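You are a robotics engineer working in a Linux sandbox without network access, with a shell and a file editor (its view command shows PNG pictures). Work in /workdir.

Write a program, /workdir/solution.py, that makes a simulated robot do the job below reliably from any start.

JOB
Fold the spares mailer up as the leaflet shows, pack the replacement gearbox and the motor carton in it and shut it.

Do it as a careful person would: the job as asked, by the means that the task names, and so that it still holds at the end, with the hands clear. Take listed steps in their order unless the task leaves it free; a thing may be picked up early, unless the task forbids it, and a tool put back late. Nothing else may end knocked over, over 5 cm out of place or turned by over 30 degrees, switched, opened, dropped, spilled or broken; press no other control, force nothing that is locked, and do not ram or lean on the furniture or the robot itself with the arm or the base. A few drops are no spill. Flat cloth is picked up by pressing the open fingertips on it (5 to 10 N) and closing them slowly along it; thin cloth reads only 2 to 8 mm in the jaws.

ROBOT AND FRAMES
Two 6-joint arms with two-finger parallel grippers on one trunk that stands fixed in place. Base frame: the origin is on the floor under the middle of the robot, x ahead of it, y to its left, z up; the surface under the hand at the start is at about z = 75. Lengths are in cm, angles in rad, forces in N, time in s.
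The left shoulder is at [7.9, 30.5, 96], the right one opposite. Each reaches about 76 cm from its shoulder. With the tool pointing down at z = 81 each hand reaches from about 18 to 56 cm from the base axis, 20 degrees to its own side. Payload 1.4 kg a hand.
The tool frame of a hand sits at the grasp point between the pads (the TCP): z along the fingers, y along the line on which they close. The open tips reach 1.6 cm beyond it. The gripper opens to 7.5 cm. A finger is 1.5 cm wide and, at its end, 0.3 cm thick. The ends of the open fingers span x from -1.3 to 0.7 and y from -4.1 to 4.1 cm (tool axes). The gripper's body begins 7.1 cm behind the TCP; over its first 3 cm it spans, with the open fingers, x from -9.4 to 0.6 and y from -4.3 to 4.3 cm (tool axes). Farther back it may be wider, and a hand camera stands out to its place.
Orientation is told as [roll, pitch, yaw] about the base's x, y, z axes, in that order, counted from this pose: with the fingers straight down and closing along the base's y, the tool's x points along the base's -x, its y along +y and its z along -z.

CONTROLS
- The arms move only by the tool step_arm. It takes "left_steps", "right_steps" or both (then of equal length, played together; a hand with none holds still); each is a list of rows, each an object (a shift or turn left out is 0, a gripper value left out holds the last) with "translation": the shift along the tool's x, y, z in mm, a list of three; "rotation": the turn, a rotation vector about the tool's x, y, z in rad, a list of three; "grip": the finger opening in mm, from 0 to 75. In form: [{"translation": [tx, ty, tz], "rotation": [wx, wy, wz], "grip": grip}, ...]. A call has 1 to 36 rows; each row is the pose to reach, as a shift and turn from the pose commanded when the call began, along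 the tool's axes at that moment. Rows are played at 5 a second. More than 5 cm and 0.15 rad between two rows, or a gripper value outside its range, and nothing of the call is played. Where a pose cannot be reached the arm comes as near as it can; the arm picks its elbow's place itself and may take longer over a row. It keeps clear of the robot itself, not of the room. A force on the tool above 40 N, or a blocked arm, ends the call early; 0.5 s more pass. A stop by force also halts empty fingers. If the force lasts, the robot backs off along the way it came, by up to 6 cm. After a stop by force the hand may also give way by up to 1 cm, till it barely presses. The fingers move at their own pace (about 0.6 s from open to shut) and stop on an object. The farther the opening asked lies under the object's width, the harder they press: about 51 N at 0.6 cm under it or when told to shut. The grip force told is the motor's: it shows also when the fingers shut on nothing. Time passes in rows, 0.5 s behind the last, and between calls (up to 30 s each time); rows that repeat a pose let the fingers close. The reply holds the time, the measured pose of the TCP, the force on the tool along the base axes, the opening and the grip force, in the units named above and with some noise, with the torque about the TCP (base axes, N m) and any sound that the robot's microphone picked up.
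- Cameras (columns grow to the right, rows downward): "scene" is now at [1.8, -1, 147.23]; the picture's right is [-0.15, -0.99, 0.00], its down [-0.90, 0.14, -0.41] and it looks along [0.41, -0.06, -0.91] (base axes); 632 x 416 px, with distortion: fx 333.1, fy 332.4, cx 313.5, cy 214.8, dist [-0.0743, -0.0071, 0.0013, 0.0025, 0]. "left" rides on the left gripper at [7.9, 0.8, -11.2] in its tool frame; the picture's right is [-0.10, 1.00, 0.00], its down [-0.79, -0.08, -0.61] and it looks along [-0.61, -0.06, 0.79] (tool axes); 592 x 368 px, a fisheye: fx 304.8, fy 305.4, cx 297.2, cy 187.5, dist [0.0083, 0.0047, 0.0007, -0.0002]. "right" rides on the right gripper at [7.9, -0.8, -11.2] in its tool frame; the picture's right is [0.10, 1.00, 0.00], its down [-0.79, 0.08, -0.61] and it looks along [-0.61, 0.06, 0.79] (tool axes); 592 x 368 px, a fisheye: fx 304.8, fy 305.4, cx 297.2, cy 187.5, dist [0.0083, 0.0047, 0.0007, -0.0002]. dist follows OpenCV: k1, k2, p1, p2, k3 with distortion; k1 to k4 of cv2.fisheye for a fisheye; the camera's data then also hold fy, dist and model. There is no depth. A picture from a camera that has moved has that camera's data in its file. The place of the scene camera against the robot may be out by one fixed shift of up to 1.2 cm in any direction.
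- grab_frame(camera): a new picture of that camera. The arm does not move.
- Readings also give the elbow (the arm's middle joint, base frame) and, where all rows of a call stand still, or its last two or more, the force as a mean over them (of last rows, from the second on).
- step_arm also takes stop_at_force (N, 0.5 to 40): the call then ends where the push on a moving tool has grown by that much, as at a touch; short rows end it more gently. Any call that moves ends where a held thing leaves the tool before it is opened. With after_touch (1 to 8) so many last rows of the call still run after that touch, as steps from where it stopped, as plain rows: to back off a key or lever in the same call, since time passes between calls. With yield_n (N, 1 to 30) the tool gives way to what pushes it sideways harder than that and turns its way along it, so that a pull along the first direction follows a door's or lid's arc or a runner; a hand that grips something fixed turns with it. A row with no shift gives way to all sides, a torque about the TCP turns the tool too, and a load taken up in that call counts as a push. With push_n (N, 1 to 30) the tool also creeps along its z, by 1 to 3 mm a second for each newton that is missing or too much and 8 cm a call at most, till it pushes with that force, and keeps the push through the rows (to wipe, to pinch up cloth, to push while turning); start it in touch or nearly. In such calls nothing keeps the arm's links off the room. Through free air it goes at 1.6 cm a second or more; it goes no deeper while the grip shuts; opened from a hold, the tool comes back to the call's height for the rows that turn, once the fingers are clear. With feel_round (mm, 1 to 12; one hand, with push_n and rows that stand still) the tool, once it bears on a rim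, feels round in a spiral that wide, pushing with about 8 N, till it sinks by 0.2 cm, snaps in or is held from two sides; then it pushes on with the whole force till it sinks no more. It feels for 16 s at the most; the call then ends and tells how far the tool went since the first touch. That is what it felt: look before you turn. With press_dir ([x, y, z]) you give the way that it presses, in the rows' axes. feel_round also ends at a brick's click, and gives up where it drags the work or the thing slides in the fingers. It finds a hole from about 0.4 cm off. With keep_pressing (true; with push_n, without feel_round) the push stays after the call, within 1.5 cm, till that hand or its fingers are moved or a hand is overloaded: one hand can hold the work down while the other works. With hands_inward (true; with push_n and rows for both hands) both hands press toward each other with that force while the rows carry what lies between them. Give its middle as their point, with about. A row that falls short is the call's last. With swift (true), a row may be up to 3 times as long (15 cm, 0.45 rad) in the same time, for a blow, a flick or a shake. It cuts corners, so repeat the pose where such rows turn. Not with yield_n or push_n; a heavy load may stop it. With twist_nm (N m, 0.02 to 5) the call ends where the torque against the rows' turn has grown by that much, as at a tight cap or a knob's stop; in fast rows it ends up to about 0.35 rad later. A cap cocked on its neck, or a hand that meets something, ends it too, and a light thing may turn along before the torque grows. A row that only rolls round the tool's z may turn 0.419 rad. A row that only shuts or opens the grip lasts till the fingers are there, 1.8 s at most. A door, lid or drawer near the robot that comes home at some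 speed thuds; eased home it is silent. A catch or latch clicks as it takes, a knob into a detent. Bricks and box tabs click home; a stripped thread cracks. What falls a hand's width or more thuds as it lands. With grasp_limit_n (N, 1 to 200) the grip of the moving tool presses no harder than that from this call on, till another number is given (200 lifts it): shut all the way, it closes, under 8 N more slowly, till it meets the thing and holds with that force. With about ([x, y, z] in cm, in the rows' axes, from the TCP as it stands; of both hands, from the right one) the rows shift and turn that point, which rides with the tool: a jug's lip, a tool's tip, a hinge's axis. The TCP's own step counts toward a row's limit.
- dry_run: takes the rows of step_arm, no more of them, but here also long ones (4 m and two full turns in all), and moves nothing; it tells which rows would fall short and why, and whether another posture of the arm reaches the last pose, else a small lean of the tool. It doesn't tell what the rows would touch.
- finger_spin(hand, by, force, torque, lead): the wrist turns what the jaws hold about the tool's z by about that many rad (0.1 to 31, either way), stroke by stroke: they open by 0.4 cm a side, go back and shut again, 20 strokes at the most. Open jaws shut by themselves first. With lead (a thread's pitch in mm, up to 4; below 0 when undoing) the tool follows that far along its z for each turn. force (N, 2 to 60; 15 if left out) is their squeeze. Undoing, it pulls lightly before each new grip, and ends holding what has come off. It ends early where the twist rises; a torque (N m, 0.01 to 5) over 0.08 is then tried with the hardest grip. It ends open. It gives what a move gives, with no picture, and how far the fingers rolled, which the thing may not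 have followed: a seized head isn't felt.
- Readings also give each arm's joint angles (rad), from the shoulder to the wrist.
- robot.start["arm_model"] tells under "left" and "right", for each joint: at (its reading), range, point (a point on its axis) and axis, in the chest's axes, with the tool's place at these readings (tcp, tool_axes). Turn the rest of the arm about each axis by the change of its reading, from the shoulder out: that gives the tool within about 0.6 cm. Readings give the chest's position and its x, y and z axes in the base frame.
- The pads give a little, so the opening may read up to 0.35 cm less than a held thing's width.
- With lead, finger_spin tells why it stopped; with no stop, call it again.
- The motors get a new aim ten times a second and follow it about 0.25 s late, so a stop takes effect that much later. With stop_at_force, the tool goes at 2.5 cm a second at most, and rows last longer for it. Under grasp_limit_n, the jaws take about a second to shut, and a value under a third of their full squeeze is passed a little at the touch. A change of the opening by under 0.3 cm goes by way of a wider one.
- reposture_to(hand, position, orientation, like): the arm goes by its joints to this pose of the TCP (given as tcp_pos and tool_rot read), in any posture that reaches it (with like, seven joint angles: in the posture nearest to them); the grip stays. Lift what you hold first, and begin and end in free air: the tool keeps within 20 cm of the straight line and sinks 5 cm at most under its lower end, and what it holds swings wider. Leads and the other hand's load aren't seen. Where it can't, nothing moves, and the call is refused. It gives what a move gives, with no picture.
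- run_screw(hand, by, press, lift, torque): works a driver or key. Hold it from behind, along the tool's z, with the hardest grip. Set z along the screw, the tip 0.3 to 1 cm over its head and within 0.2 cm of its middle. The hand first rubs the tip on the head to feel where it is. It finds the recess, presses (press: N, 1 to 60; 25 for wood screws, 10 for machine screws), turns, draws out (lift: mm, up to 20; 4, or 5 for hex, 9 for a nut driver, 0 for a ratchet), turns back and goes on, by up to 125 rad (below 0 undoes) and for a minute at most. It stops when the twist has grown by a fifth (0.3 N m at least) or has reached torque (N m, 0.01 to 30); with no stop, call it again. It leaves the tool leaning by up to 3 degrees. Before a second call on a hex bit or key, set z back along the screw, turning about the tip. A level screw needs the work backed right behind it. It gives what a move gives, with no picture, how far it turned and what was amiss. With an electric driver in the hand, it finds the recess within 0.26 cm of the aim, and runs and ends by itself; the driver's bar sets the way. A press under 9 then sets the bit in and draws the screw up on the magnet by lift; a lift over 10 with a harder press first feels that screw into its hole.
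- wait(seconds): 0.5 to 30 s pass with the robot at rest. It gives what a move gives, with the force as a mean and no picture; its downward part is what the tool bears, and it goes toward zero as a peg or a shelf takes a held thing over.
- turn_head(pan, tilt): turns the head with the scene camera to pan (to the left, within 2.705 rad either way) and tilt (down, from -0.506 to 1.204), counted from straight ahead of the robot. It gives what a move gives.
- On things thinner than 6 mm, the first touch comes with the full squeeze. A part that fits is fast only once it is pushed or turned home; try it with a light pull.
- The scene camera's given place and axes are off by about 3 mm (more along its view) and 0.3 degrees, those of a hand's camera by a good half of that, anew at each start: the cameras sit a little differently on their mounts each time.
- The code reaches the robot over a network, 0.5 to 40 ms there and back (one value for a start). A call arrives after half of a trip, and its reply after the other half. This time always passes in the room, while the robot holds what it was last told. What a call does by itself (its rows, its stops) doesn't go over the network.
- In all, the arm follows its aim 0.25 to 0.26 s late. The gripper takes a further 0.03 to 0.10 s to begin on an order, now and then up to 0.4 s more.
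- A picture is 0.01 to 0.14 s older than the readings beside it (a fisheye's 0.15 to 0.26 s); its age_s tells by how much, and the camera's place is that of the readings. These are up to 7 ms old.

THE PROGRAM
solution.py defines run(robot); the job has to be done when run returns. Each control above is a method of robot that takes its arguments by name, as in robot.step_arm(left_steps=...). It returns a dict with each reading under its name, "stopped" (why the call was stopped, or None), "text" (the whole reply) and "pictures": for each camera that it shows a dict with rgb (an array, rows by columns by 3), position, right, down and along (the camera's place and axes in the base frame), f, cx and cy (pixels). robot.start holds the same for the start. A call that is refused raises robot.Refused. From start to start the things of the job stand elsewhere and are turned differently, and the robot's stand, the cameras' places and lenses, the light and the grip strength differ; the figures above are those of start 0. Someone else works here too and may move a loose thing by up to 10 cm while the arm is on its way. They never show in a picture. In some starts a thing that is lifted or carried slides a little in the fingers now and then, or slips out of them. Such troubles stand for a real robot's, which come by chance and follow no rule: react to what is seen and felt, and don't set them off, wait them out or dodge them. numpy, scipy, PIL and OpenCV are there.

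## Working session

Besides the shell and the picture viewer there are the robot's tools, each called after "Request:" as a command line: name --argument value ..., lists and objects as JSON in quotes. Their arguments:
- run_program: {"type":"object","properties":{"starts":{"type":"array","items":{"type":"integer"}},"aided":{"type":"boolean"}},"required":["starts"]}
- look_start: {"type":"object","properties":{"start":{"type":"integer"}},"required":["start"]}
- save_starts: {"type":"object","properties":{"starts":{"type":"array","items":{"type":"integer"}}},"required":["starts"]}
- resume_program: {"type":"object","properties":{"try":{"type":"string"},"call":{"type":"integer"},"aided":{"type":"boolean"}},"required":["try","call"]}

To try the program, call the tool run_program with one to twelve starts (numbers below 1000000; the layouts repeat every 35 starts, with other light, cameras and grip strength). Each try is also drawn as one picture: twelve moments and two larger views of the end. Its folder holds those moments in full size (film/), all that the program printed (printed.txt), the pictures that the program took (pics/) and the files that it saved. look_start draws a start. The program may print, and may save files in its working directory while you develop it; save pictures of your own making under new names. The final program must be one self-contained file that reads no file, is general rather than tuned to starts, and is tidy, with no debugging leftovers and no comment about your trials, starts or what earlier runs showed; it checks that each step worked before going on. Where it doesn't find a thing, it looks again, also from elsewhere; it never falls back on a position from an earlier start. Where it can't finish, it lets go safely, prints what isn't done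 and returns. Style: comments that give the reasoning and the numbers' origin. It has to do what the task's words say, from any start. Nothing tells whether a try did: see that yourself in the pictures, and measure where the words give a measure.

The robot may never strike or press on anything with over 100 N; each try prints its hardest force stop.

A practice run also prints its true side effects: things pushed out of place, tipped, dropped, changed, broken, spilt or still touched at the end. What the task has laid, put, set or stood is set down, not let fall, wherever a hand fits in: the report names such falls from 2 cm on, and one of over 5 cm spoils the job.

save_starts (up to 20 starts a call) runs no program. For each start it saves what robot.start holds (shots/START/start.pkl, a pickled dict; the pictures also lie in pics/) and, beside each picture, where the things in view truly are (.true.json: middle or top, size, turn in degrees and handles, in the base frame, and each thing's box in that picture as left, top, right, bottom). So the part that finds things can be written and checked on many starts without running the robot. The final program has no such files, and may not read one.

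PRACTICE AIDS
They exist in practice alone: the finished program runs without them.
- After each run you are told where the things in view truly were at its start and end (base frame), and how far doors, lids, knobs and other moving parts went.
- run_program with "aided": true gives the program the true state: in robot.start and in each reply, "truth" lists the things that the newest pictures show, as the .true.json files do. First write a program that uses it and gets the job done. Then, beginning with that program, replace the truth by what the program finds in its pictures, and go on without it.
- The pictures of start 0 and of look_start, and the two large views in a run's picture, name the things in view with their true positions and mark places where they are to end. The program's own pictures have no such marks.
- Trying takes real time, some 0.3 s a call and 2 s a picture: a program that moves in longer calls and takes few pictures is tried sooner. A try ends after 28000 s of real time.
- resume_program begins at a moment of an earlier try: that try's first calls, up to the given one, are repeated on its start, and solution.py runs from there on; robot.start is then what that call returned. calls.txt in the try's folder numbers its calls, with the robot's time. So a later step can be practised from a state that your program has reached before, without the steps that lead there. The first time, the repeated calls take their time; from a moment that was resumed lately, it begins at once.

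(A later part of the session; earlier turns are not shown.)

```bash
cd /workdir && wc -l src/*.py dev/spy.py dev/e22.py solution.py && cat dev/mk3.sh dev/e22.py && cat src/p1.py
```

```text
   273 src/p1.py
   435 src/p2.py
   570 src/p3.py
    60 dev/spy.py
     5 dev/e22.py
  1343 solution.py
  2686 total
#!/bin/bash
cd /workdir; cat src/p1.py src/p2.py src/p3.py dev/spy.py "$@" > solution.py; python3 -m py_compile solution.py; date
def run(robot):
    global USE_TRUTH
    J=setup(robot)
    try: J.prepare(); J.work()
    except Exception as e: say(traceback.format_exc()[-600:])
"""Fold a roll-end mailer, pack the gearbox and the motor carton in it and shut it.

Lengths are in cm and in the base frame unless said otherwise.
"""
import re

import cv2
import numpy as np
from scipy.spatial.transform import Rotation

TABLE = 75.0                        # height of the table top, from the task
UP = np.array([0.0, 0.0, 1.0])
HANDS = ("left", "right")
SIGN = {"left": 1, "right": -1}     # the side of the base's y axis that an arm is on
OTHER = {"left": "right", "right": "left"}


class Failed(Exception):
    """A step could not be done; the text says which."""


def unit(v):
    v = np.asarray(v, float)
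    return v / np.linalg.norm(v, axis=-1, keepdims=True)


def turn(vector):
    """The matrix of a rotation vector."""
    return cv2.Rodrigues(np.asarray(vector, float))[0]


def turn_of(matrix):
    """The rotation vector of a matrix."""
    return Rotation.from_matrix(matrix).as_rotvec()


def about_z(angle):
    return turn([0, 0, angle])


def wrap(angle, period=2 * np.pi):
    return (angle + period / 2) % period - period / 2


def cosd(degrees):
    return np.cos(np.radians(degrees))


def sind(degrees):
    return np.sin(np.radians(degrees))


# ------------------------------------------------------------------------------------ arms

# Link lengths and joint ranges are those of robot.start["arm_model"].
SHOULDER = np.array([6.0, 30.0, 96.0])
SHOULDER_OFFSET, UPPER_ARM, FOREARM, ELBOW_OFFSET, WRIST_LINK = 2.0, 26.4, 24.5, 6.0, 7.4
WRIST_IN_TOOL = np.array([-4.4, 0.0, -16.63])
JOINT_LOW = np.array([-2.58, -1.536, 0.035, -1.536, 0.035, -2.059])
JOINT_HIGH = np.array([3.019, 2.059, 3.054, 1.536, 3.106, 2.059])
STIFFNESS = np.array([80, 80, 80, 10, 10, 10]) * 100.0   # N cm/rad: joint torque over joint lag
TOOL_DOWN = np.diag([-1.0, 1.0, -1.0])
PLATE = (18.3, 88.2)                # the hand's bulk must be ahead of this x or above this z (by dry_run)
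TIP = np.array([0.0, 0.0, 1.3])     # where the shut fingertips touch, in the tool frame


def forward(hand, q):
    """The fingertips' place and the tool's axes, and each joint's place and axis."""
    s = SIGN[hand]
    shoulder = SHOULDER * [1, s, 1]
    plane = about_z(-s * q[0])
    pivot = shoulder + plane[:, 0] * SHOULDER_OFFSET
    elbow = pivot + plane @ turn([0, q[1], 0]) @ [0, 0, UPPER_ARM]
    fore = plane @ turn([0, q[1] + q[2] - np.pi / 2, 0])
    knuckle = elbow + fore @ [FOREARM, 0, ELBOW_OFFSET]
    link = fore @ turn([0, q[3] - np.pi / 2, 0])
    wrist = knuckle - link[:, 2] * WRIST_LINK
    flange = link @ turn([s * (q[4] - np.pi / 2), 0, 0])
    axes = flange @ about_z(s * q[5]) @ TOOL_DOWN
    places = np.array([shoulder, pivot, elbow, knuckle, wrist, wrist])
    spins = np.array([-s * UP, plane[:, 1], plane[:, 1], plane[:, 1], s * link[:, 0], s * flange[:, 2]])
    return wrist + axes @ (TIP - WRIST_IN_TOOL), axes, places, spins


def inverse(hand, tip, axes):
    """The joint angles for a pose, and the room (rad) left to the nearest limit."""
    s = SIGN[hand]
    wrist = tip + axes @ (WRIST_IN_TOOL - TIP) - SHOULDER * [1, s, 1]
    bearing = np.arctan2(wrist[1], wrist[0])
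    local = about_z(-bearing) @ axes @ TOOL_DOWN
    pitch = np.arctan2(local[0, 2], local[2, 2])
    roll = -np.arcsin(np.clip(local[1, 2], -1, 1))
    spin = np.arctan2(local[1, 0], local[1, 1])
    out = np.hypot(wrist[0], wrist[1]) - SHOULDER_OFFSET + WRIST_LINK * np.sin(pitch)
    up = wrist[2] + WRIST_LINK * np.cos(pitch)
    fore, span = np.hypot(FOREARM, ELBOW_OFFSET), np.hypot(out, up)
    bend = np.arccos(np.clip((span ** 2 - UPPER_ARM ** 2 - fore ** 2) / (2 * UPPER_ARM * fore), -1, 1))
    lift = np.arctan2(out, up) - np.arctan2(fore * np.sin(bend), UPPER_ARM + fore * np.cos(bend))
    elbow = bend + np.arctan2(ELBOW_OFFSET, FOREARM)
    q = np.array([-s * bearing, lift, elbow, pitch + np.pi - lift - elbow, np.pi / 2 + s * roll, s * spin])
    return q, min((q - JOINT_LOW).min(), (JOINT_HIGH - q).min(), (UPPER_ARM + fore - span) / 10)


class Pose:
    """The point between the fingertips, the tool's axes, the opening and the force (N) to exert."""

    def __init__(self, tip, axes, grip=0.0, force=(0, 0, 0)):
        self.tip, self.axes, self.grip, self.force = np.asarray(tip, float), axes, grip, np.asarray(force, float)

    def shifted(self, by):
        return Pose(self.tip + by, self.axes, self.grip, self.force)

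    def raised(self, by):
        return self.shifted(by * UP)

    def backed(self, by):
        """Drawn back along the fingers."""
        return self.shifted(-by * self.axes[:, 2])

    def gripping(self, grip):
        return Pose(self.tip, self.axes, grip, self.force)

    def pushing(self, force):
        return Pose(self.tip, self.axes, self.grip, force * np.ones(3))

    def bulk(self):
        """The middles of the hand's bulky parts: camera, wrist, the body's corners and the fingers' roots."""
        pairs = [(-7.8, 3, -8.5), (-1, 3, -8.5), (-6, self.grip / 2 + 1, -5.5), (-1, self.grip / 2 + 0.7, -4.5)]
        points = [(8.5, 0, -12), WRIST_IN_TOOL] + [(x, s * y, z) for x, y, z in pairs for s in (1, -1)]
        return self.tip + (points - TIP) @ self.axes.T

    def toward(self, other, share):
        swing = turn(share * turn_of(other.axes @ self.axes.T))
        return Pose(self.tip + share * (other.tip - self.tip), swing @ self.axes, other.grip,
                    self.force + share * (other.force - self.force))


class Arms:
    """Moves the hands to true poses; `error(hand, q)` tells how the truth differs from the readings."""

    def __init__(self, robot, error):
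        self.robot, self.error, self.reply = robot, error, robot.start
        self.clicks = 0                 # how many have been heard
        self.sent = {hand: self.reading(hand) for hand in HANDS}
        self.aim = {hand: self.pose(hand) for hand in HANDS}

    def joints(self, hand):
        return np.delete(np.array(self.reply[hand + "_joint angles"], float), 2)  # the third is a dummy

    def width(self, hand):
        return self.reply[hand + "_width"]

    def reading(self, hand):
        axes = Rotation.from_euler("xyz", self.reply[hand + "_tool_rot"]).as_matrix() @ TOOL_DOWN
        return Pose(self.reply[hand + "_tcp_pos"] + axes @ TIP, axes, self.width(hand))

    def pose(self, hand):
        """Where the hand truly is."""
        read, off = self.reading(hand), self.error(hand, self.joints(hand))
        return Pose(read.tip + off[:3], turn(off[3:]) @ read.axes, read.grip)

    def order(self, hand, pose):
        """The pose to command so that the hand truly comes to `pose`."""
        asked = pose
        for _ in range(2):
            off = self.error(hand, inverse(hand, asked.tip, asked.axes)[0])
            asked = Pose(pose.tip - off[:3], turn(-off[3:]) @ pose.axes, pose.grip)
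        if pose.force.any():
            # The joints are springs: lead each by the torque that the force asks of it.
            q = inverse(hand, asked.tip, asked.axes)[0]
            tip, _, places, spins = forward(hand, q)
            lead = np.cross(spins, tip - places) @ pose.force / STIFFNESS
            asked = Pose(*forward(hand, q + lead)[:2], pose.grip)
        for _ in range(20):             # tip the hand forward until its camera is off the robot's plate
            if np.any(asked.bulk()[0, ::2] > PLATE):
                break
            asked.axes = turn([0, 0.02, 0]) @ asked.axes
        return asked

    def exerted(self, hand):
        """The force at the fingertips, from how far the joints lag; friction blurs each lag alike."""
        q, sent = self.joints(hand), self.sent[hand]
        tip, _, places, spins = forward(hand, q)
        lag = inverse(hand, sent.tip, sent.axes)[0] - q
        return np.linalg.lstsq(np.cross(spins, tip - places) / STIFFNESS[:, None], lag, rcond=None)[0]

    def room(self, hand, pose):
        """How far a pose is from the joints' ends (rad) and from the robot's own plate (dm)."""
        asked = self.order(hand, pose)
        x, _, z = asked.bulk().T
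        plate = min(np.maximum(x - PLATE[0], z - PLATE[1]).min(), asked.tip[0] - PLATE[0] + 1.5) / 10
        return min(inverse(hand, asked.tip, asked.axes)[1], plate)

    def sweep(self, hand, pose):
        """A way through free air on which each joint turns steadily, so that none meets its end."""
        ends = self.aim[hand], pose
        first, last = (inverse(hand, asked.tip, asked.axes)[0] for asked in (self.order(hand, end) for end in ends))
        path = []
        for share in (0.2, 0.4, 0.6, 0.8):
            q = first + share * (last - first)
            (tip, axes, _, _), off = forward(hand, q), self.error(hand, q)
            height = ends[0].toward(pose, share).tip[2]
            path.append(Pose([*(tip + off[:3])[:2], height], turn(off[3:]) @ axes, pose.grip))
        return path + [pose]

    def move(self, paths, speed=20.0, settle=0, tries=3):
        """Take each hand named in `paths` through its poses at `speed` cm/s, in step with the other."""
        paths = {hand: [path] if isinstance(path, Pose) else list(path) for hand, path in paths.items()}
        rows = {hand: [self.aim[hand]] for hand in paths}
        for leg in range(max(map(len, paths.values()))):
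            ends = {hand: (rows[hand][-1], path[min(leg, len(path) - 1)]) for hand, path in paths.items()}
            # Five rows are played a second, and a row may turn by 0.15 rad at most.
            asked = [(self.order(hand, a), self.order(hand, b)) for hand, (a, b) in ends.items()]
            count = int(np.ceil(max(max(np.linalg.norm(b.tip - a.tip) / (speed / 5),
                                        np.linalg.norm(turn_of(b.axes @ a.axes.T)) / 0.12, 1)
                                    for a, b in asked)))
            for a, b in ends.values():
                if b.tip[2] < TABLE + 0.8:      # land at 2.5 cm/s, or the touch is a blow
                    count = max(count, int(np.ceil((a.tip[2] - b.tip[2]) / 0.51)))
            for hand, (a, b) in ends.items():
                rows[hand] += [a.toward(b, (k + 1) / count) for k in range(count)]
        rows = {hand: poses[1:] + poses[-1:] * settle for hand, poses in rows.items()}
        for first in range(0, len(next(iter(rows.values()))), 36):
            self._play({hand: poses[first:first + 36] for hand, poses in rows.items()}, tries)

    def wait(self, seconds):
        self.reply = self.robot.wait(seconds=seconds)

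    def steps(self, hand, orders):
        """The rows of step_arm for poses to command."""
        origin = self.sent[hand]
        return [{"translation": (10 * (origin.axes.T @ (p.tip - p.axes @ TIP - origin.tip) + TIP)).tolist(),
                 "rotation": turn_of(origin.axes.T @ p.axes).tolist(),
                 "grip": float(np.clip(10 * p.grip, 0, 75))} for p in orders]

    def reaches(self, hand, poses):
        steps = self.steps(hand, [self.order(hand, pose) for pose in poses])
        return "fall short" not in self.robot.dry_run(**{hand + "_steps": steps})["text"]

    def _play(self, rows, tries):
        orders = {hand: [self.sent[hand]] for hand in rows}
        for hand, poses in rows.items():
            for pose in poses:
                last, asked = orders[hand][-1], self.order(hand, pose)
                angle = np.linalg.norm(turn_of(asked.axes @ last.axes.T))
                asked.axes = last.toward(asked, 0.148 / max(angle, 0.148)).axes
                orders[hand].append(asked)
        self.reply = self.robot.step_arm(**{hand + "_steps": self.steps(hand, orders[hand][1:]) for hand in rows})
        for hand in rows:
            self.sent[hand], self.aim[hand] = orders[hand][-1], rows[hand][-1]
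        stopped, text = self.reply["stopped"], self.reply["text"]
        self.clicks += "click" in text
        if stopped or "out of reach" in text:
            # A stop slackens both arms. Most come from a short knock, or from jaws that close
            # further as card gives way, so the rest of the way is tried again, slowly.
            done = re.search(r"row (\d+)", text)
            rest = {hand: rows[hand][int(done[1]) - bool(stopped):] if done and hand in rows else [] for hand in HANDS}
            rest = {hand: rest[hand] + [self.aim[hand]] for hand in HANDS}
            self.anchor()
            if tries > 1:
                self.move(rest, 6, 1, tries - 1)
            elif stopped or max(map(float, re.findall(r"short by ([\d.]+) cm", text)), default=0) > 1.5:
                raise Failed("a move was cut short")

    def anchor(self):
        """Make the commanded poses known again, by commanding those that are read."""
        for hand in HANDS:
            self.sent[hand], self.aim[hand] = self.reading(hand), self.pose(hand).gripping(self.aim[hand].grip)
            try:
                self.reply = self.robot.reposture_to(hand=hand, position=self.reply[hand + "_tcp_pos"],
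                                                     orientation=self.reply[hand + "_tool_rot"])
            except self.robot.Refused:
                pass                    # the reading is within a few millimetres of the command anyway
```

Request:
run_program --starts '[23,10,14,18,13,0,4,22,26,27,7,33]' --aided true

```text
start 23: the program ran to its end; ended at 73 s after 147 calls; force stops 0; side effects: none; picture: runs/053_start23/film.png
truly, at the start (base frame, cm): spares mailer middle [25.4, -14.8, 75.1], turned -113.0 degrees; replacement gearbox middle [22.0, 15.8, 76.0], turned 65.0 degrees; spares mailer inside top [25.8, -15.0, 75.3], turned -113.0 degrees; motor carton middle [30.3, -37.8, 76.0], turned -33.0 degrees; spares mailer right back ear middle [28.1, -27.4, 75.1], turned to 0.0 degrees (shut 90.0, open 0.0); spares mailer left front ear middle [22.7, -2.2, 75.1], turned to -0.0 degrees (shut 90.0, open 0.0); spares mailer left outer wall middle [30.1, -4.0, 75.1], turned to -0.0 degrees (shut 90.0, open 0.0); spares mailer left wall top middle [31.4, -1.0, 75.1], turned to -0.0 degrees (shut 90.0, open 0.0); spares mailer right outer wall middle [20.8, -25.7, 75.1], turned to -0.0 degrees (shut 90.0, open 0.0); spares mailer right wall top middle [19.5, -28.7, 75.1], turned to -0.0 degrees (shut 90.0, open 0.0); spares mailer left inner wall middle [32.6, 2.0, 75.1], turned to -0.0 degrees (shut 90.0, open 0.0); spares mailer right inner wall middle [18.2, -31.6, 75.1], turned to -0.0 degrees (shut 90.0, open 0.0); spares mailer right lid wing middle [35.4, -29.8, 75.1], turned to 0.0 degrees (shut 90.0, open 0.0); spares mailer left back ear middle [36.4, -8.1, 75.1], turned to 0.0 degrees (shut 90.0, open 0.0);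 spares mailer front wall middle [18.5, -11.8, 75.1], turned to 0.0 degrees (shut 90.0, open 0.0); spares mailer back wall middle [32.4, -17.8, 75.1], turned to -0.0 degrees (shut 90.0, open 0.0)
truly, at the end (base frame, cm): spares mailer middle [25.4, -14.8, 75.1], turned -113.0 degrees; replacement gearbox middle [31.7, 37.0, 76.0], turned -180.0 degrees; spares mailer inside top [25.8, -15.0, 75.3], turned -113.0 degrees; motor carton middle [30.3, -37.8, 76.0], turned -33.0 degrees; spares mailer right inner wall middle [18.2, -31.6, 75.1], turned to -0.0 degrees (shut 90.0, open 0.0); spares mailer right lid wing middle [35.4, -29.8, 75.1], turned to 0.0 degrees (shut 90.0, open 0.0); spares mailer right back ear middle [28.1, -27.4, 75.1], turned to 0.0 degrees (shut 90.0, open 0.0); spares mailer right wall top middle [19.5, -28.7, 75.1], turned to -0.0 degrees (shut 90.0, open 0.0); spares mailer right outer wall middle [20.8, -25.7, 75.1], turned to -0.0 degrees (shut 90.0, open 0.0); spares mailer right front ear middle [14.5, -21.6, 75.1], turned to -0.0 degrees (shut 90.0, open 0.0); spares mailer lid middle [39.3, -20.7, 75.1], turned to -0.0 degrees (shut 90.0, open 0.0); spares mailer back wall middle [32.4, -17.8, 75.1], turned to -0.0 degrees (shut 90.0, open 0.0); spares mailer tuck flap middle [45.8, -23.5, 75.1], turned to -0.0 degrees (shut 90.0, open 0.0); clipboard middle [35.5, 71.0, 75.9], turned -84.0 degrees; spares mailer front wall middle [18.5, -11.8, 75.1], turned to 0.0 degrees (shut 90.0, open 0.0); spares mailer left lid wing middle [43.1, -11.7, 75.1], turned to 0.0 degrees (shut 90.0, open 0.0)
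truly, parts that move: spares mailer right back ear turns from 90 (shut) to 0 (open) degrees: 0 at the start, 0 to 0 on the way, 0 at the end; spares mailer left front ear turns from 90 (shut) to 0 (open) degrees: -0 at the start, -0 to -0 on the way, -0 at the end; spares mailer left outer wall turns from 90 (shut) to 0 (open) degrees: -0 at the start, -0 to -0 on the way, -0 at the end; spares mailer left wall top turns from 90 (shut) to 0 (open) degrees: -0 at the start, -0 to -0 on the way, -0 at the end; spares mailer right outer wall turns from 90 (shut) to 0 (open) degrees: -0 at the start, -0 to -0 on the way, -0 at the end; spares mailer right wall top turns from 90 (shut) to 0 (open) degrees: -0 at the start, -0 to -0 on the way, -0 at the end; spares mailer left inner wall turns from 90 (shut) to 0 (open) degrees: -0 at the start, -0 to -0 on the way, -0 at the end; spares mailer right inner wall turns from 90 (shut) to 0 (open) degrees: -0 at the start, -0 to -0 on the way, -0 at the end

start 10: the program ran to its end; ended at 546 s after 295 calls; force stops 1, the hardest at 40 N; side effects: none; picture: runs/053_start10/film.png
truly, at the start (base frame, cm): spares mailer middle [47.6, 2.3, 75.1], turned -95.0 degrees; replacement gearbox middle [57.2, 41.5, 76.0], turned -157.0 degrees; spares mailer inside top [48.0, 2.3, 75.3], turned -95.0 degrees; motor carton middle [62.4, -22.6, 76.0], turned 107.0 degrees; packing box middle [3.0, 73.0, 79.0], turned 3.0 degrees; spares mailer right inner wall middle [45.9, -15.9, 75.1], turned to -0.0 degrees (shut 90.0, open 0.0); packing box lid middle [2.5, 82.0, 89.0], turned to 105.0 degrees (shut 0.0, open 120.0); spares mailer left inner wall middle [49.3, 20.5, 75.1], turned to -0.0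 degrees (shut 90.0, open 0.0); spares mailer right wall top middle [46.2, -12.7, 75.1], turned to -0.0 degrees (shut 90.0, open 0.0); spares mailer left front ear middle [41.2, 13.5, 75.1], turned to -0.0 degrees (shut 90.0, open 0.0)
truly, at the end (base frame, cm): replacement gearbox middle [43.4, 5.9, 76.8], turned -1.0 degrees; spares mailer inside top [41.6, 2.7, 75.3], turned -180.0 degrees; packing box middle [3.0, 73.0, 79.0], turned 3.0 degrees; spares mailer front wall middle [41.6, 7.7, 78.1], turned to 90.7 degrees (shut 90.0, open 0.0); spares mailer right wall top middle [33.1, 3.1, 81.1], turned to 78.1 degrees (shut 90.0, open 0.0); spares mailer right lid wing middle [34.0, 3.3, 79.9], turned to 93.7 degrees (shut 90.0, open 0.0)
truly, parts that move: spares mailer right inner wall turns from 90 (shut) to 0 (open) degrees: -0 at the start, -0 to 102.9 on the way, 99.2 at the end; packing box lid turns from 0 (shut) to 120 (open) degrees: 105 at the start, 105 to 105 on the way, 105 at the end; spares mailer left inner wall turns from 90 (shut) to 0 (open) degrees: -0 at the start, -0 to 110.9 on the way, 101.8 at the end; spares mailer right wall top turns from 90 (shut) to 0 (open) degrees: -0 at the start, -0 to 94.4 on the way, 78.1 at the end; spares mailer left front ear turns from 90 (shut) to 0 (open) degrees: -0 at the start, -20.5 to 144.6 on the way, 89.3 at the end; spares mailer left wall top turns from 90 (shut) to 0 (open) degrees: -0 at the start, -0 to 82 on the way, 77.4 at the end; spares mailer left outer wall turns from 90 (shut) to 0 (open) degrees: -0 at the start, -0 to 90.4 on the way, 89.5 at the end; spares mailer right front ear turns from 90 (shut) to 0 (open) degrees: -0 at the start, -20.5 to 153.3 on the way, 89.3 at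 the end

start 14: the program ran to its end; ended at 577 s after 321 calls; force stops 1, the hardest at 40 N; side effects: none; picture: runs/053_start14/film.png
truly, at the start (base frame, cm): spares mailer middle [47.4, 10.4, 75.1], turned 55.0 degrees; replacement gearbox middle [54.7, 32.2, 76.0], turned 27.0 degrees; spares mailer inside top [47.1, 10.6, 75.3], turned 55.0 degrees; motor carton middle [53.1, -19.2, 76.0], turned -107.0 degrees; spares mailer tuck flap middle [29.3, 23.0, 75.1], turned to -0.0 degrees (shut 90.0, open 0.0); spares mailer right lid wing middle [40.7, 27.0, 75.1], turned to 0.0 degrees (shut 90.0, open 0.0); packing box middle [-2.0, 68.0, 79.0], turned 3.0 degrees; packing box lid middle [-2.5, 77.0, 89.0], turned to 105.0 degrees (shut 0.0, open 120.0); spares mailer lid middle [35.1, 19.0, 75.1], turned to -0.0 degrees (shut 90.0, open 0.0); spares mailer right back ear middle [47.3, 23.3, 75.1], turned to 0.0 degrees (shut 90.0, open 0.0); clipboard middle [50.5, 76.0, 75.9], turned -84.0 degrees; spares mailer back wall middle [41.2, 14.8, 75.1], turned to -0.0 degrees (shut 90.0, open 0.0); spares mailer left lid wing middle [29.5, 10.9, 75.1], turned to 0.0 degrees (shut 90.0, open 0.0)
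truly, at the end (base frame, cm): spares mailer middle [41.7, 2.9, 75.1], turned -178.0 degrees; replacement gearbox middle [42.0, 5.2, 76.3], turned 176.0 degrees; spares mailer inside top [41.7, 2.5, 75.3], turned -178.0 degrees; packing box middle [-2.0, 68.0, 79.0], turned 3.0 degrees; spares mailer front wall middle [41.6, 7.5, 78.1], turned to 91.3 degrees (shut 90.0, open 0.0); spares mailer right wall top middle [33.2, 2.7, 81.1], turned to 78.1 degrees (shut 90.0, open 0.0)
truly, parts that move: spares mailer tuck flap turns from 90 (shut) to 0 (open) degrees: -0 at the start, -1.8 to 120.9 on the way, 85.7 at the end; spares mailer right lid wing turns from 90 (shut) to 0 (open) degrees: 0 at the start, 0 to 164.9 on the way, 96.5 at the end; packing box lid turns from 0 (shut) to 120 (open) degrees: 105 at the start, 105 to 105 on the way, 105 at the end; spares mailer lid turns from 90 (shut) to 0 (open) degrees: -0 at the start, -10.1 to 103.4 on the way, 93.6 at the end; spares mailer right back ear turns from 90 (shut) to 0 (open) degrees: 0 at the start, -17.8 to 134.1 on the way, 89.4 at the end; spares mailer back wall turns from 90 (shut) to 0 (open) degrees: -0 at the start, -0 to 144.1 on the way, 89.3 at the end; spares mailer left lid wing turns from 90 (shut) to 0 (open) degrees: 0 at the start, 0 to 154.4 on the way, 90.7 at the end; spares mailer right wall top turns from 90 (shut) to 0 (open) degrees: -0 at the start, -0 to 82.1 on the way, 78.1 at the end

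start 18: the program ran to its end; ended at 478 s after 290 calls; force stops 0; side effects: none; picture: runs/053_start18/film.png
truly, at the start (base frame, cm): spares mailer middle [39.0, -1.1, 75.1], turned 84.0 degrees; replacement gearbox middle [46.5, 38.8, 76.0], turned 106.0 degrees; spares mailer inside top [38.6, -1.0, 75.3], turned 84.0 degrees; motor carton middle [33.8, -30.8, 76.0], turned 41.0 degrees; spares mailer left back ear middle [30.4, -10.7, 75.1], turned to 0.0 degrees (shut 90.0, open 0.0); spares mailer left outer wall middle [37.7, -12.8, 75.1], turned to -0.0 degrees (shut 90.0, open 0.0); spares mailer left wall top middle [37.3, -16.0, 75.1], turned to -0.0 degrees (shut 90.0, open 0.0); spares mailer left inner wall middle [37.0, -19.2, 75.1], turned to -0.0 degrees (shut 90.0, open 0.0); spares mailer left lid wing middle [23.0, -9.2, 75.1], turned to 0.0 degrees (shut 90.0, open 0.0); spares mailer back wall middle [31.4, -0.2, 75.1], turned to -0.0 degrees (shut 90.0, open 0.0); spares mailer right back ear middle [32.7, 10.2, 75.1], turned to 0.0 degrees (shut 90.0, open 0.0); spares mailer right lid wing middle [25.1, 10.3, 75.1], turned to 0.0 degrees (shut 90.0, open 0.0); spares mailer left front ear middle [45.2, -12.3, 75.1], turned to -0.0 degrees (shut 90.0, open 0.0); spares mailer lid middle [24.0, 0.6, 75.1], turned to -0.0 degrees (shut 90.0, open 0.0); spares mailer right wall top middle [40.6, 13.9, 75.1], turned to -0.0 degrees (shut 90.0, open 0.0); spares mailer right inner wall middle [41.0, 17.1, 75.1], turned to -0.0 degrees (shut 90.0, open 0.0)
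truly, at the end (base frame, cm): spares mailer middle [41.8, -0.2, 75.1], turned -88.0 degrees; replacement gearbox middle [40.6, 1.5, 76.3], turned 89.0 degrees; spares mailer inside top [42.2, -0.1, 75.3], turned -88.0 degrees; motor carton middle [53.4, -30.9, 76.0], turned 1.0 degrees; spares mailer right wall top middle [42.1, -8.7, 81.1], turned to 81.4 degrees (shut 90.0, open 0.0); spares mailer right front ear middle [39.3, -8.7, 78.0], turned to 89.3 degrees (shut 90.0, open 0.0); spares mailer right outer wall middle [42.1, -9.0, 78.1], turned to 89.5 degrees (shut 90.0, open 0.0); spares mailer right inner wall middle [42.0, -8.3, 78.3], turned to 97.8 degrees (shut 90.0, open 0.0); spares mailer right lid wing middle [46.5, -7.4, 85.7], turned to 98.2 degrees (shut 90.0, open 0.0); spares mailer right back ear middle [45.2, -8.6, 78.2], turned to 89.4 degrees (shut 90.0, open 0.0); spares mailer left wall top middle [41.6, 8.4, 81.1], turned to 82.0 degrees (shut 90.0, open 0.0); spares mailer left front ear middle [38.8, 8.3, 78.0], turned to 89.3 degrees (shut 90.0, open 0.0); spares mailer left outer wall middle [41.6, 8.7, 78.1], turned to 89.5 degrees (shut 90.0, open 0.0); spares mailer left inner wall middle [41.6, 8.0, 78.3], turned to 97.2 degrees (shut 90.0, open 0.0); spares mailer left lid wing middle [46.1, 7.3, 85.7], turned to 98.9 degrees (shut 90.0, open 0.0); spares mailer left back ear middle [44.7, 8.4, 78.2], turned to 89.5 degrees (shut 90.0, open 0.0)
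truly, parts that move: spares mailer left back ear turns from 90 (shut) to 0 (open) degrees: 0 at the start, -12.8 to 145.2 on the way, 89.5 at the end; spares mailer left outer wall turns from 90 (shut) to 0 (open) degrees: -0 at the start, -0 to 90.4 on the way, 89.5 at the end; spares mailer left wall top turns from 90 (shut) to 0 (open) degrees: -0 at the start, -0 to 94 on the way, 82 at the end; spares mailer left inner wall turns from 90 (shut) to 0 (open) degrees: -0 at the start, -0 to 110.8 on the way, 97.2 at the end; spares mailer left lid wing turns from 90 (shut) to 0 (open) degrees: 0 at the start, 0 to 165.7 on the way, 98.9 at the end; spares mailer back wall turns from 90 (shut) to 0 (open) degrees: -0 at the start, -0.1 to 142.3 on the way, 80.1 at the end; spares mailer right back ear turns from 90 (shut) to 0 (open) degrees: 0 at the start, -12.8 to 136.5 on the way, 89.4 at the end; spares mailer right lid wing turns from 90 (shut) to 0 (open) degrees: 0 at the start, 0 to 164.8 on the way, 98.2 at the end

start 13: the program ran to its end; ended at 548 s after 334 calls; force stops 0; side effects: none; picture: runs/053_start13/film.png
truly, at the start (base frame, cm): spares mailer middle [35.3, -8.1, 75.1], turned 166.0 degrees; replacement gearbox middle [32.3, 19.0, 76.0], turned 24.0 degrees; spares mailer inside top [35.2, -8.5, 75.3], turned 166.0 degrees; motor carton middle [20.6, -37.5, 76.0], turned 146.0 degrees; spares mailer lid middle [31.6, -22.7, 75.1], turned to -0.0 degrees (shut 90.0, open 0.0); spares mailer right front ear middle [26.9, 1.7, 75.1], turned to -0.0 degrees (shut 90.0, open 0.0); spares mailer tuck flap middle [29.8, -29.6, 75.1], turned to -0.0 degrees (shut 90.0, open 0.0); spares mailer back wall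 middle [33.4, -15.5, 75.1], turned to -0.0 degrees (shut 90.0, open 0.0); spares mailer left lid wing middle [41.1, -25.1, 75.1], turned to 0.0 degrees (shut 90.0, open 0.0); spares mailer right lid wing middle [22.0, -20.2, 75.1], turned to 0.0 degrees (shut 90.0, open 0.0); spares mailer front wall middle [37.1, -0.8, 75.1], turned to 0.0 degrees (shut 90.0, open 0.0); spares mailer right outer wall middle [23.8, -5.2, 75.1], turned to -0.0 degrees (shut 90.0, open 0.0); spares mailer right wall top middle [20.7, -4.4, 75.1], turned to -0.0 degrees (shut 90.0, open 0.0); spares mailer left back ear middle [43.6, -17.9, 75.1], turned to 0.0 degrees (shut 90.0, open 0.0); spares mailer right back ear middle [23.3, -12.7, 75.1], turned to 0.0 degrees (shut 90.0, open 0.0); spares mailer right inner wall middle [17.6, -3.6, 75.1], turned to -0.0 degrees (shut 90.0, open 0.0)
truly, at the end (base frame, cm): spares mailer middle [41.6, 5.0, 75.1], turned -179.0 degrees; replacement gearbox middle [42.2, 7.1, 76.3], turned 174.0 degrees; spares mailer inside top [41.6, 4.6, 75.3], turned -179.0 degrees; clipboard middle [35.5, 71.0, 75.9], turned -84.0 degrees; spares mailer front wall middle [41.5, 9.6, 78.1], turned to 91.3 degrees (shut 90.0, open 0.0); spares mailer tuck flap middle [41.5, 9.3, 78.0], turned to 85.8 degrees (shut 90.0, open 0.0); spares mailer right wall top middle [33.0, 4.8, 81.1], turned to 78.4 degrees (shut 90.0, open 0.0); spares mailer right outer wall middle [32.7, 4.8, 78.1], turned to 89.6 degrees (shut 90.0, open 0.0); spares mailer right inner wall middle [33.4, 4.9, 78.3], turned to 100.7 degrees (shut 90.0, open 0.0); spares mailer right lid wing middle [34.0, 4.5, 78.7], turned to 94.7 degrees (shut 90.0, open 0.0); spares mailer lid middle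 [41.6, 4.7, 80.8], turned to 93.6 degrees (shut 90.0, open 0.0)
truly, parts that move: spares mailer lid turns from 90 (shut) to 0 (open) degrees: -0 at the start, -10.3 to 103.6 on the way, 93.6 at the end; spares mailer right front ear turns from 90 (shut) to 0 (open) degrees: -0 at the start, -16.8 to 147.3 on the way, 89.4 at the end; spares mailer tuck flap turns from 90 (shut) to 0 (open) degrees: -0 at the start, -1.3 to 117.4 on the way, 85.8 at the end; spares mailer back wall turns from 90 (shut) to 0 (open) degrees: -0 at the start, -0 to 143.6 on the way, 89.3 at the end; spares mailer left lid wing turns from 90 (shut) to 0 (open) degrees: 0 at the start, 0 to 159.1 on the way, 95 at the end; spares mailer right lid wing turns from 90 (shut) to 0 (open) degrees: 0 at the start, 0 to 159.6 on the way, 94.7 at the end; spares mailer front wall turns from 90 (shut) to 0 (open) degrees: 0 at the start, -0.3 to 143.6 on the way, 91.3 at the end; spares mailer right outer wall turns from 90 (shut) to 0 (open) degrees: -0 at the start, -0 to 90.5 on the way, 89.6 at the end

start 0: the program ran to its end; ended at 555 s after 303 calls; force stops 0; side effects: none; picture: runs/053_start0/film.png
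truly, at the start (base frame, cm): spares mailer middle [33.2, -15.6, 75.1], turned 154.0 degrees; replacement gearbox middle [44.2, 22.8, 76.0], turned -78.0 degrees; spares mailer inside top [33.1, -16.0, 75.3], turned 154.0 degrees; motor carton middle [33.6, -43.9, 76.0], turned -156.0 degrees; spares mailer left lid wing middle [35.6, -33.4, 75.1], turned to 0.0 degrees (shut 90.0, open 0.0); spares mailer lid middle [26.7, -29.2, 75.1], turned to -0.0 degrees (shut 90.0, open 0.0); spares mailer left back ear middle [39.5, -26.8, 75.1], turned to 0.0 degrees (shut 90.0, open 0.0); spares mailer back wall middle [29.9, -22.5, 75.1], turned to -0.0 degrees (shut 90.0, open 0.0); spares mailer tuck flap middle [23.7, -35.5, 75.1], turned to -0.0 degrees (shut 90.0, open 0.0); spares mailer left outer wall middle [43.9, -20.7, 75.1], turned to -0.0 degrees (shut 90.0, open 0.0); spares mailer left wall top middle [46.8, -22.1, 75.1], turned to -0.0 degrees (shut 90.0, open 0.0); spares mailer right lid wing middle [17.9, -24.9, 75.1], turned to 0.0 degrees (shut 90.0, open 0.0); spares mailer right back ear middle [20.5, -17.8, 75.1], turned to 0.0 degrees (shut 90.0, open 0.0); spares mailer left inner wall middle [49.7, -23.5, 75.1], turned to -0.0 degrees (shut 90.0, open 0.0); spares mailer left front ear middle [45.9, -13.4, 75.1], turned to -0.0 degrees (shut 90.0, open 0.0); spares mailer front wall middle [36.5, -8.8, 75.1], turned to 0.0 degrees (shut 90.0, open 0.0)
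truly, at the end (base frame, cm): spares mailer middle [41.8, 3.0, 75.1], turned -176.0 degrees; replacement gearbox middle [42.3, 5.1, 76.3], turned 176.0 degrees; spares mailer inside top [41.8, 2.6, 75.3], turned -176.0 degrees; clipboard middle [40.5, 71.0, 75.9], turned -84.0 degrees; spares mailer front wall middle [41.5, 7.5, 78.1], turned to 91.2 degrees (shut 90.0, open 0.0); spares mailer tuck flap middle [41.5, 7.2, 78.0], turned to 85.9 degrees (shut 90.0, open 0.0)
truly, parts that move: spares mailer left lid wing turns from 90 (shut) to 0 (open) degrees: 0 at the start, 0 to 167.8 on the way, 99.2 at the end; spares mailer lid turns from 90 (shut) to 0 (open) degrees: -0 at the start, -6.6 to 103.6 on the way, 93.5 at the end; spares mailer left back ear turns from 90 (shut) to 0 (open) degrees: 0 at the start, -12.6 to 136.7 on the way, 89.4 at the end; spares mailer back wall turns from 90 (shut) to 0 (open) degrees: -0 at the start, -0.1 to 142.2 on the way, 89.4 at the end; spares mailer tuck flap turns from 90 (shut) to 0 (open) degrees: -0 at the start, -1.3 to 116.2 on the way, 85.9 at the end; spares mailer left outer wall turns from 90 (shut) to 0 (open) degrees: -0 at the start, -0 to 90.5 on the way, 89.6 at the end; spares mailer left wall top turns from 90 (shut) to 0 (open) degrees: -0 at the start, -0 to 81.7 on the way, 77.6 at the end; spares mailer right lid wing turns from 90 (shut) to 0 (open) degrees: 0 at the start, 0 to 160.9 on the way, 94.6 at the end

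start 4: the program ran to its end; ended at 577 s after 309 calls; force stops 0; side effects: none; picture: runs/053_start4/film.png
truly, at the start (base frame, cm): spares mailer middle [46.8, 17.5, 75.1], turned -99.0 degrees; replacement gearbox middle [51.3, 46.2, 76.0], turned -50.0 degrees; spares mailer inside top [47.2, 17.4, 75.3], turned -99.0 degrees; motor carton middle [57.0, -23.5, 76.0], turned 174.0 degrees; spares mailer front wall middle [39.3, 18.7, 75.1], turned to 0.0 degrees (shut 90.0, open 0.0); spares mailer left front ear middle [41.2, 29.1, 75.1], turned to -0.0 degrees (shut 90.0, open 0.0); spares mailer right front ear middle [37.8, 8.3, 75.1], turned to -0.0 degrees (shut 90.0, open 0.0); spares mailer left outer wall middle [48.7, 29.1, 75.1], turned to -0.0 degrees (shut 90.0, open 0.0); spares mailer left wall top middle [49.2, 32.4, 75.1], turned to -0.0 degrees (shut 90.0, open 0.0); spares mailer left inner wall middle [49.8, 35.5, 75.1], turned to -0.0 degrees (shut 90.0, open 0.0); spares mailer right outer wall middle [44.9, 5.8, 75.1], turned to -0.0 degrees (shut 90.0, open 0.0); spares mailer back wall middle [54.3, 16.3, 75.1], turned to -0.0 degrees (shut 90.0, open 0.0); spares mailer left back ear middle [55.9, 26.6, 75.1], turned to 0.0 degrees (shut 90.0, open 0.0); spares mailer right wall top middle [44.4, 2.6, 75.1], turned to -0.0 degrees (shut 90.0, open 0.0); spares mailer right back ear middle [52.5, 5.9, 75.1], turned to 0.0 degrees (shut 90.0, open 0.0); spares mailer right inner wall middle [43.9, -0.6, 75.1], turned to -0.0 degrees (shut 90.0, open 0.0)
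truly, at the end (base frame, cm): replacement gearbox middle [40.9, 5.4, 76.3], turned -174.0 degrees; spares mailer inside top [41.7, 2.9, 75.3], turned -172.0 degrees; spares mailer front wall middle [41.0, 8.0, 78.1], turned to 89.1 degrees (shut 90.0, open 0.0); spares mailer tuck flap middle [41.0, 7.7, 78.0], turned to 87.9 degrees (shut 90.0, open 0.0); spares mailer right front ear middle [32.9, 4.7, 78.0], turned to 89.4 degrees (shut 90.0, open 0.0); spares mailer right wall top middle [33.2, 2.1, 81.1], turned to 81.1 degrees (shut 90.0, open 0.0)
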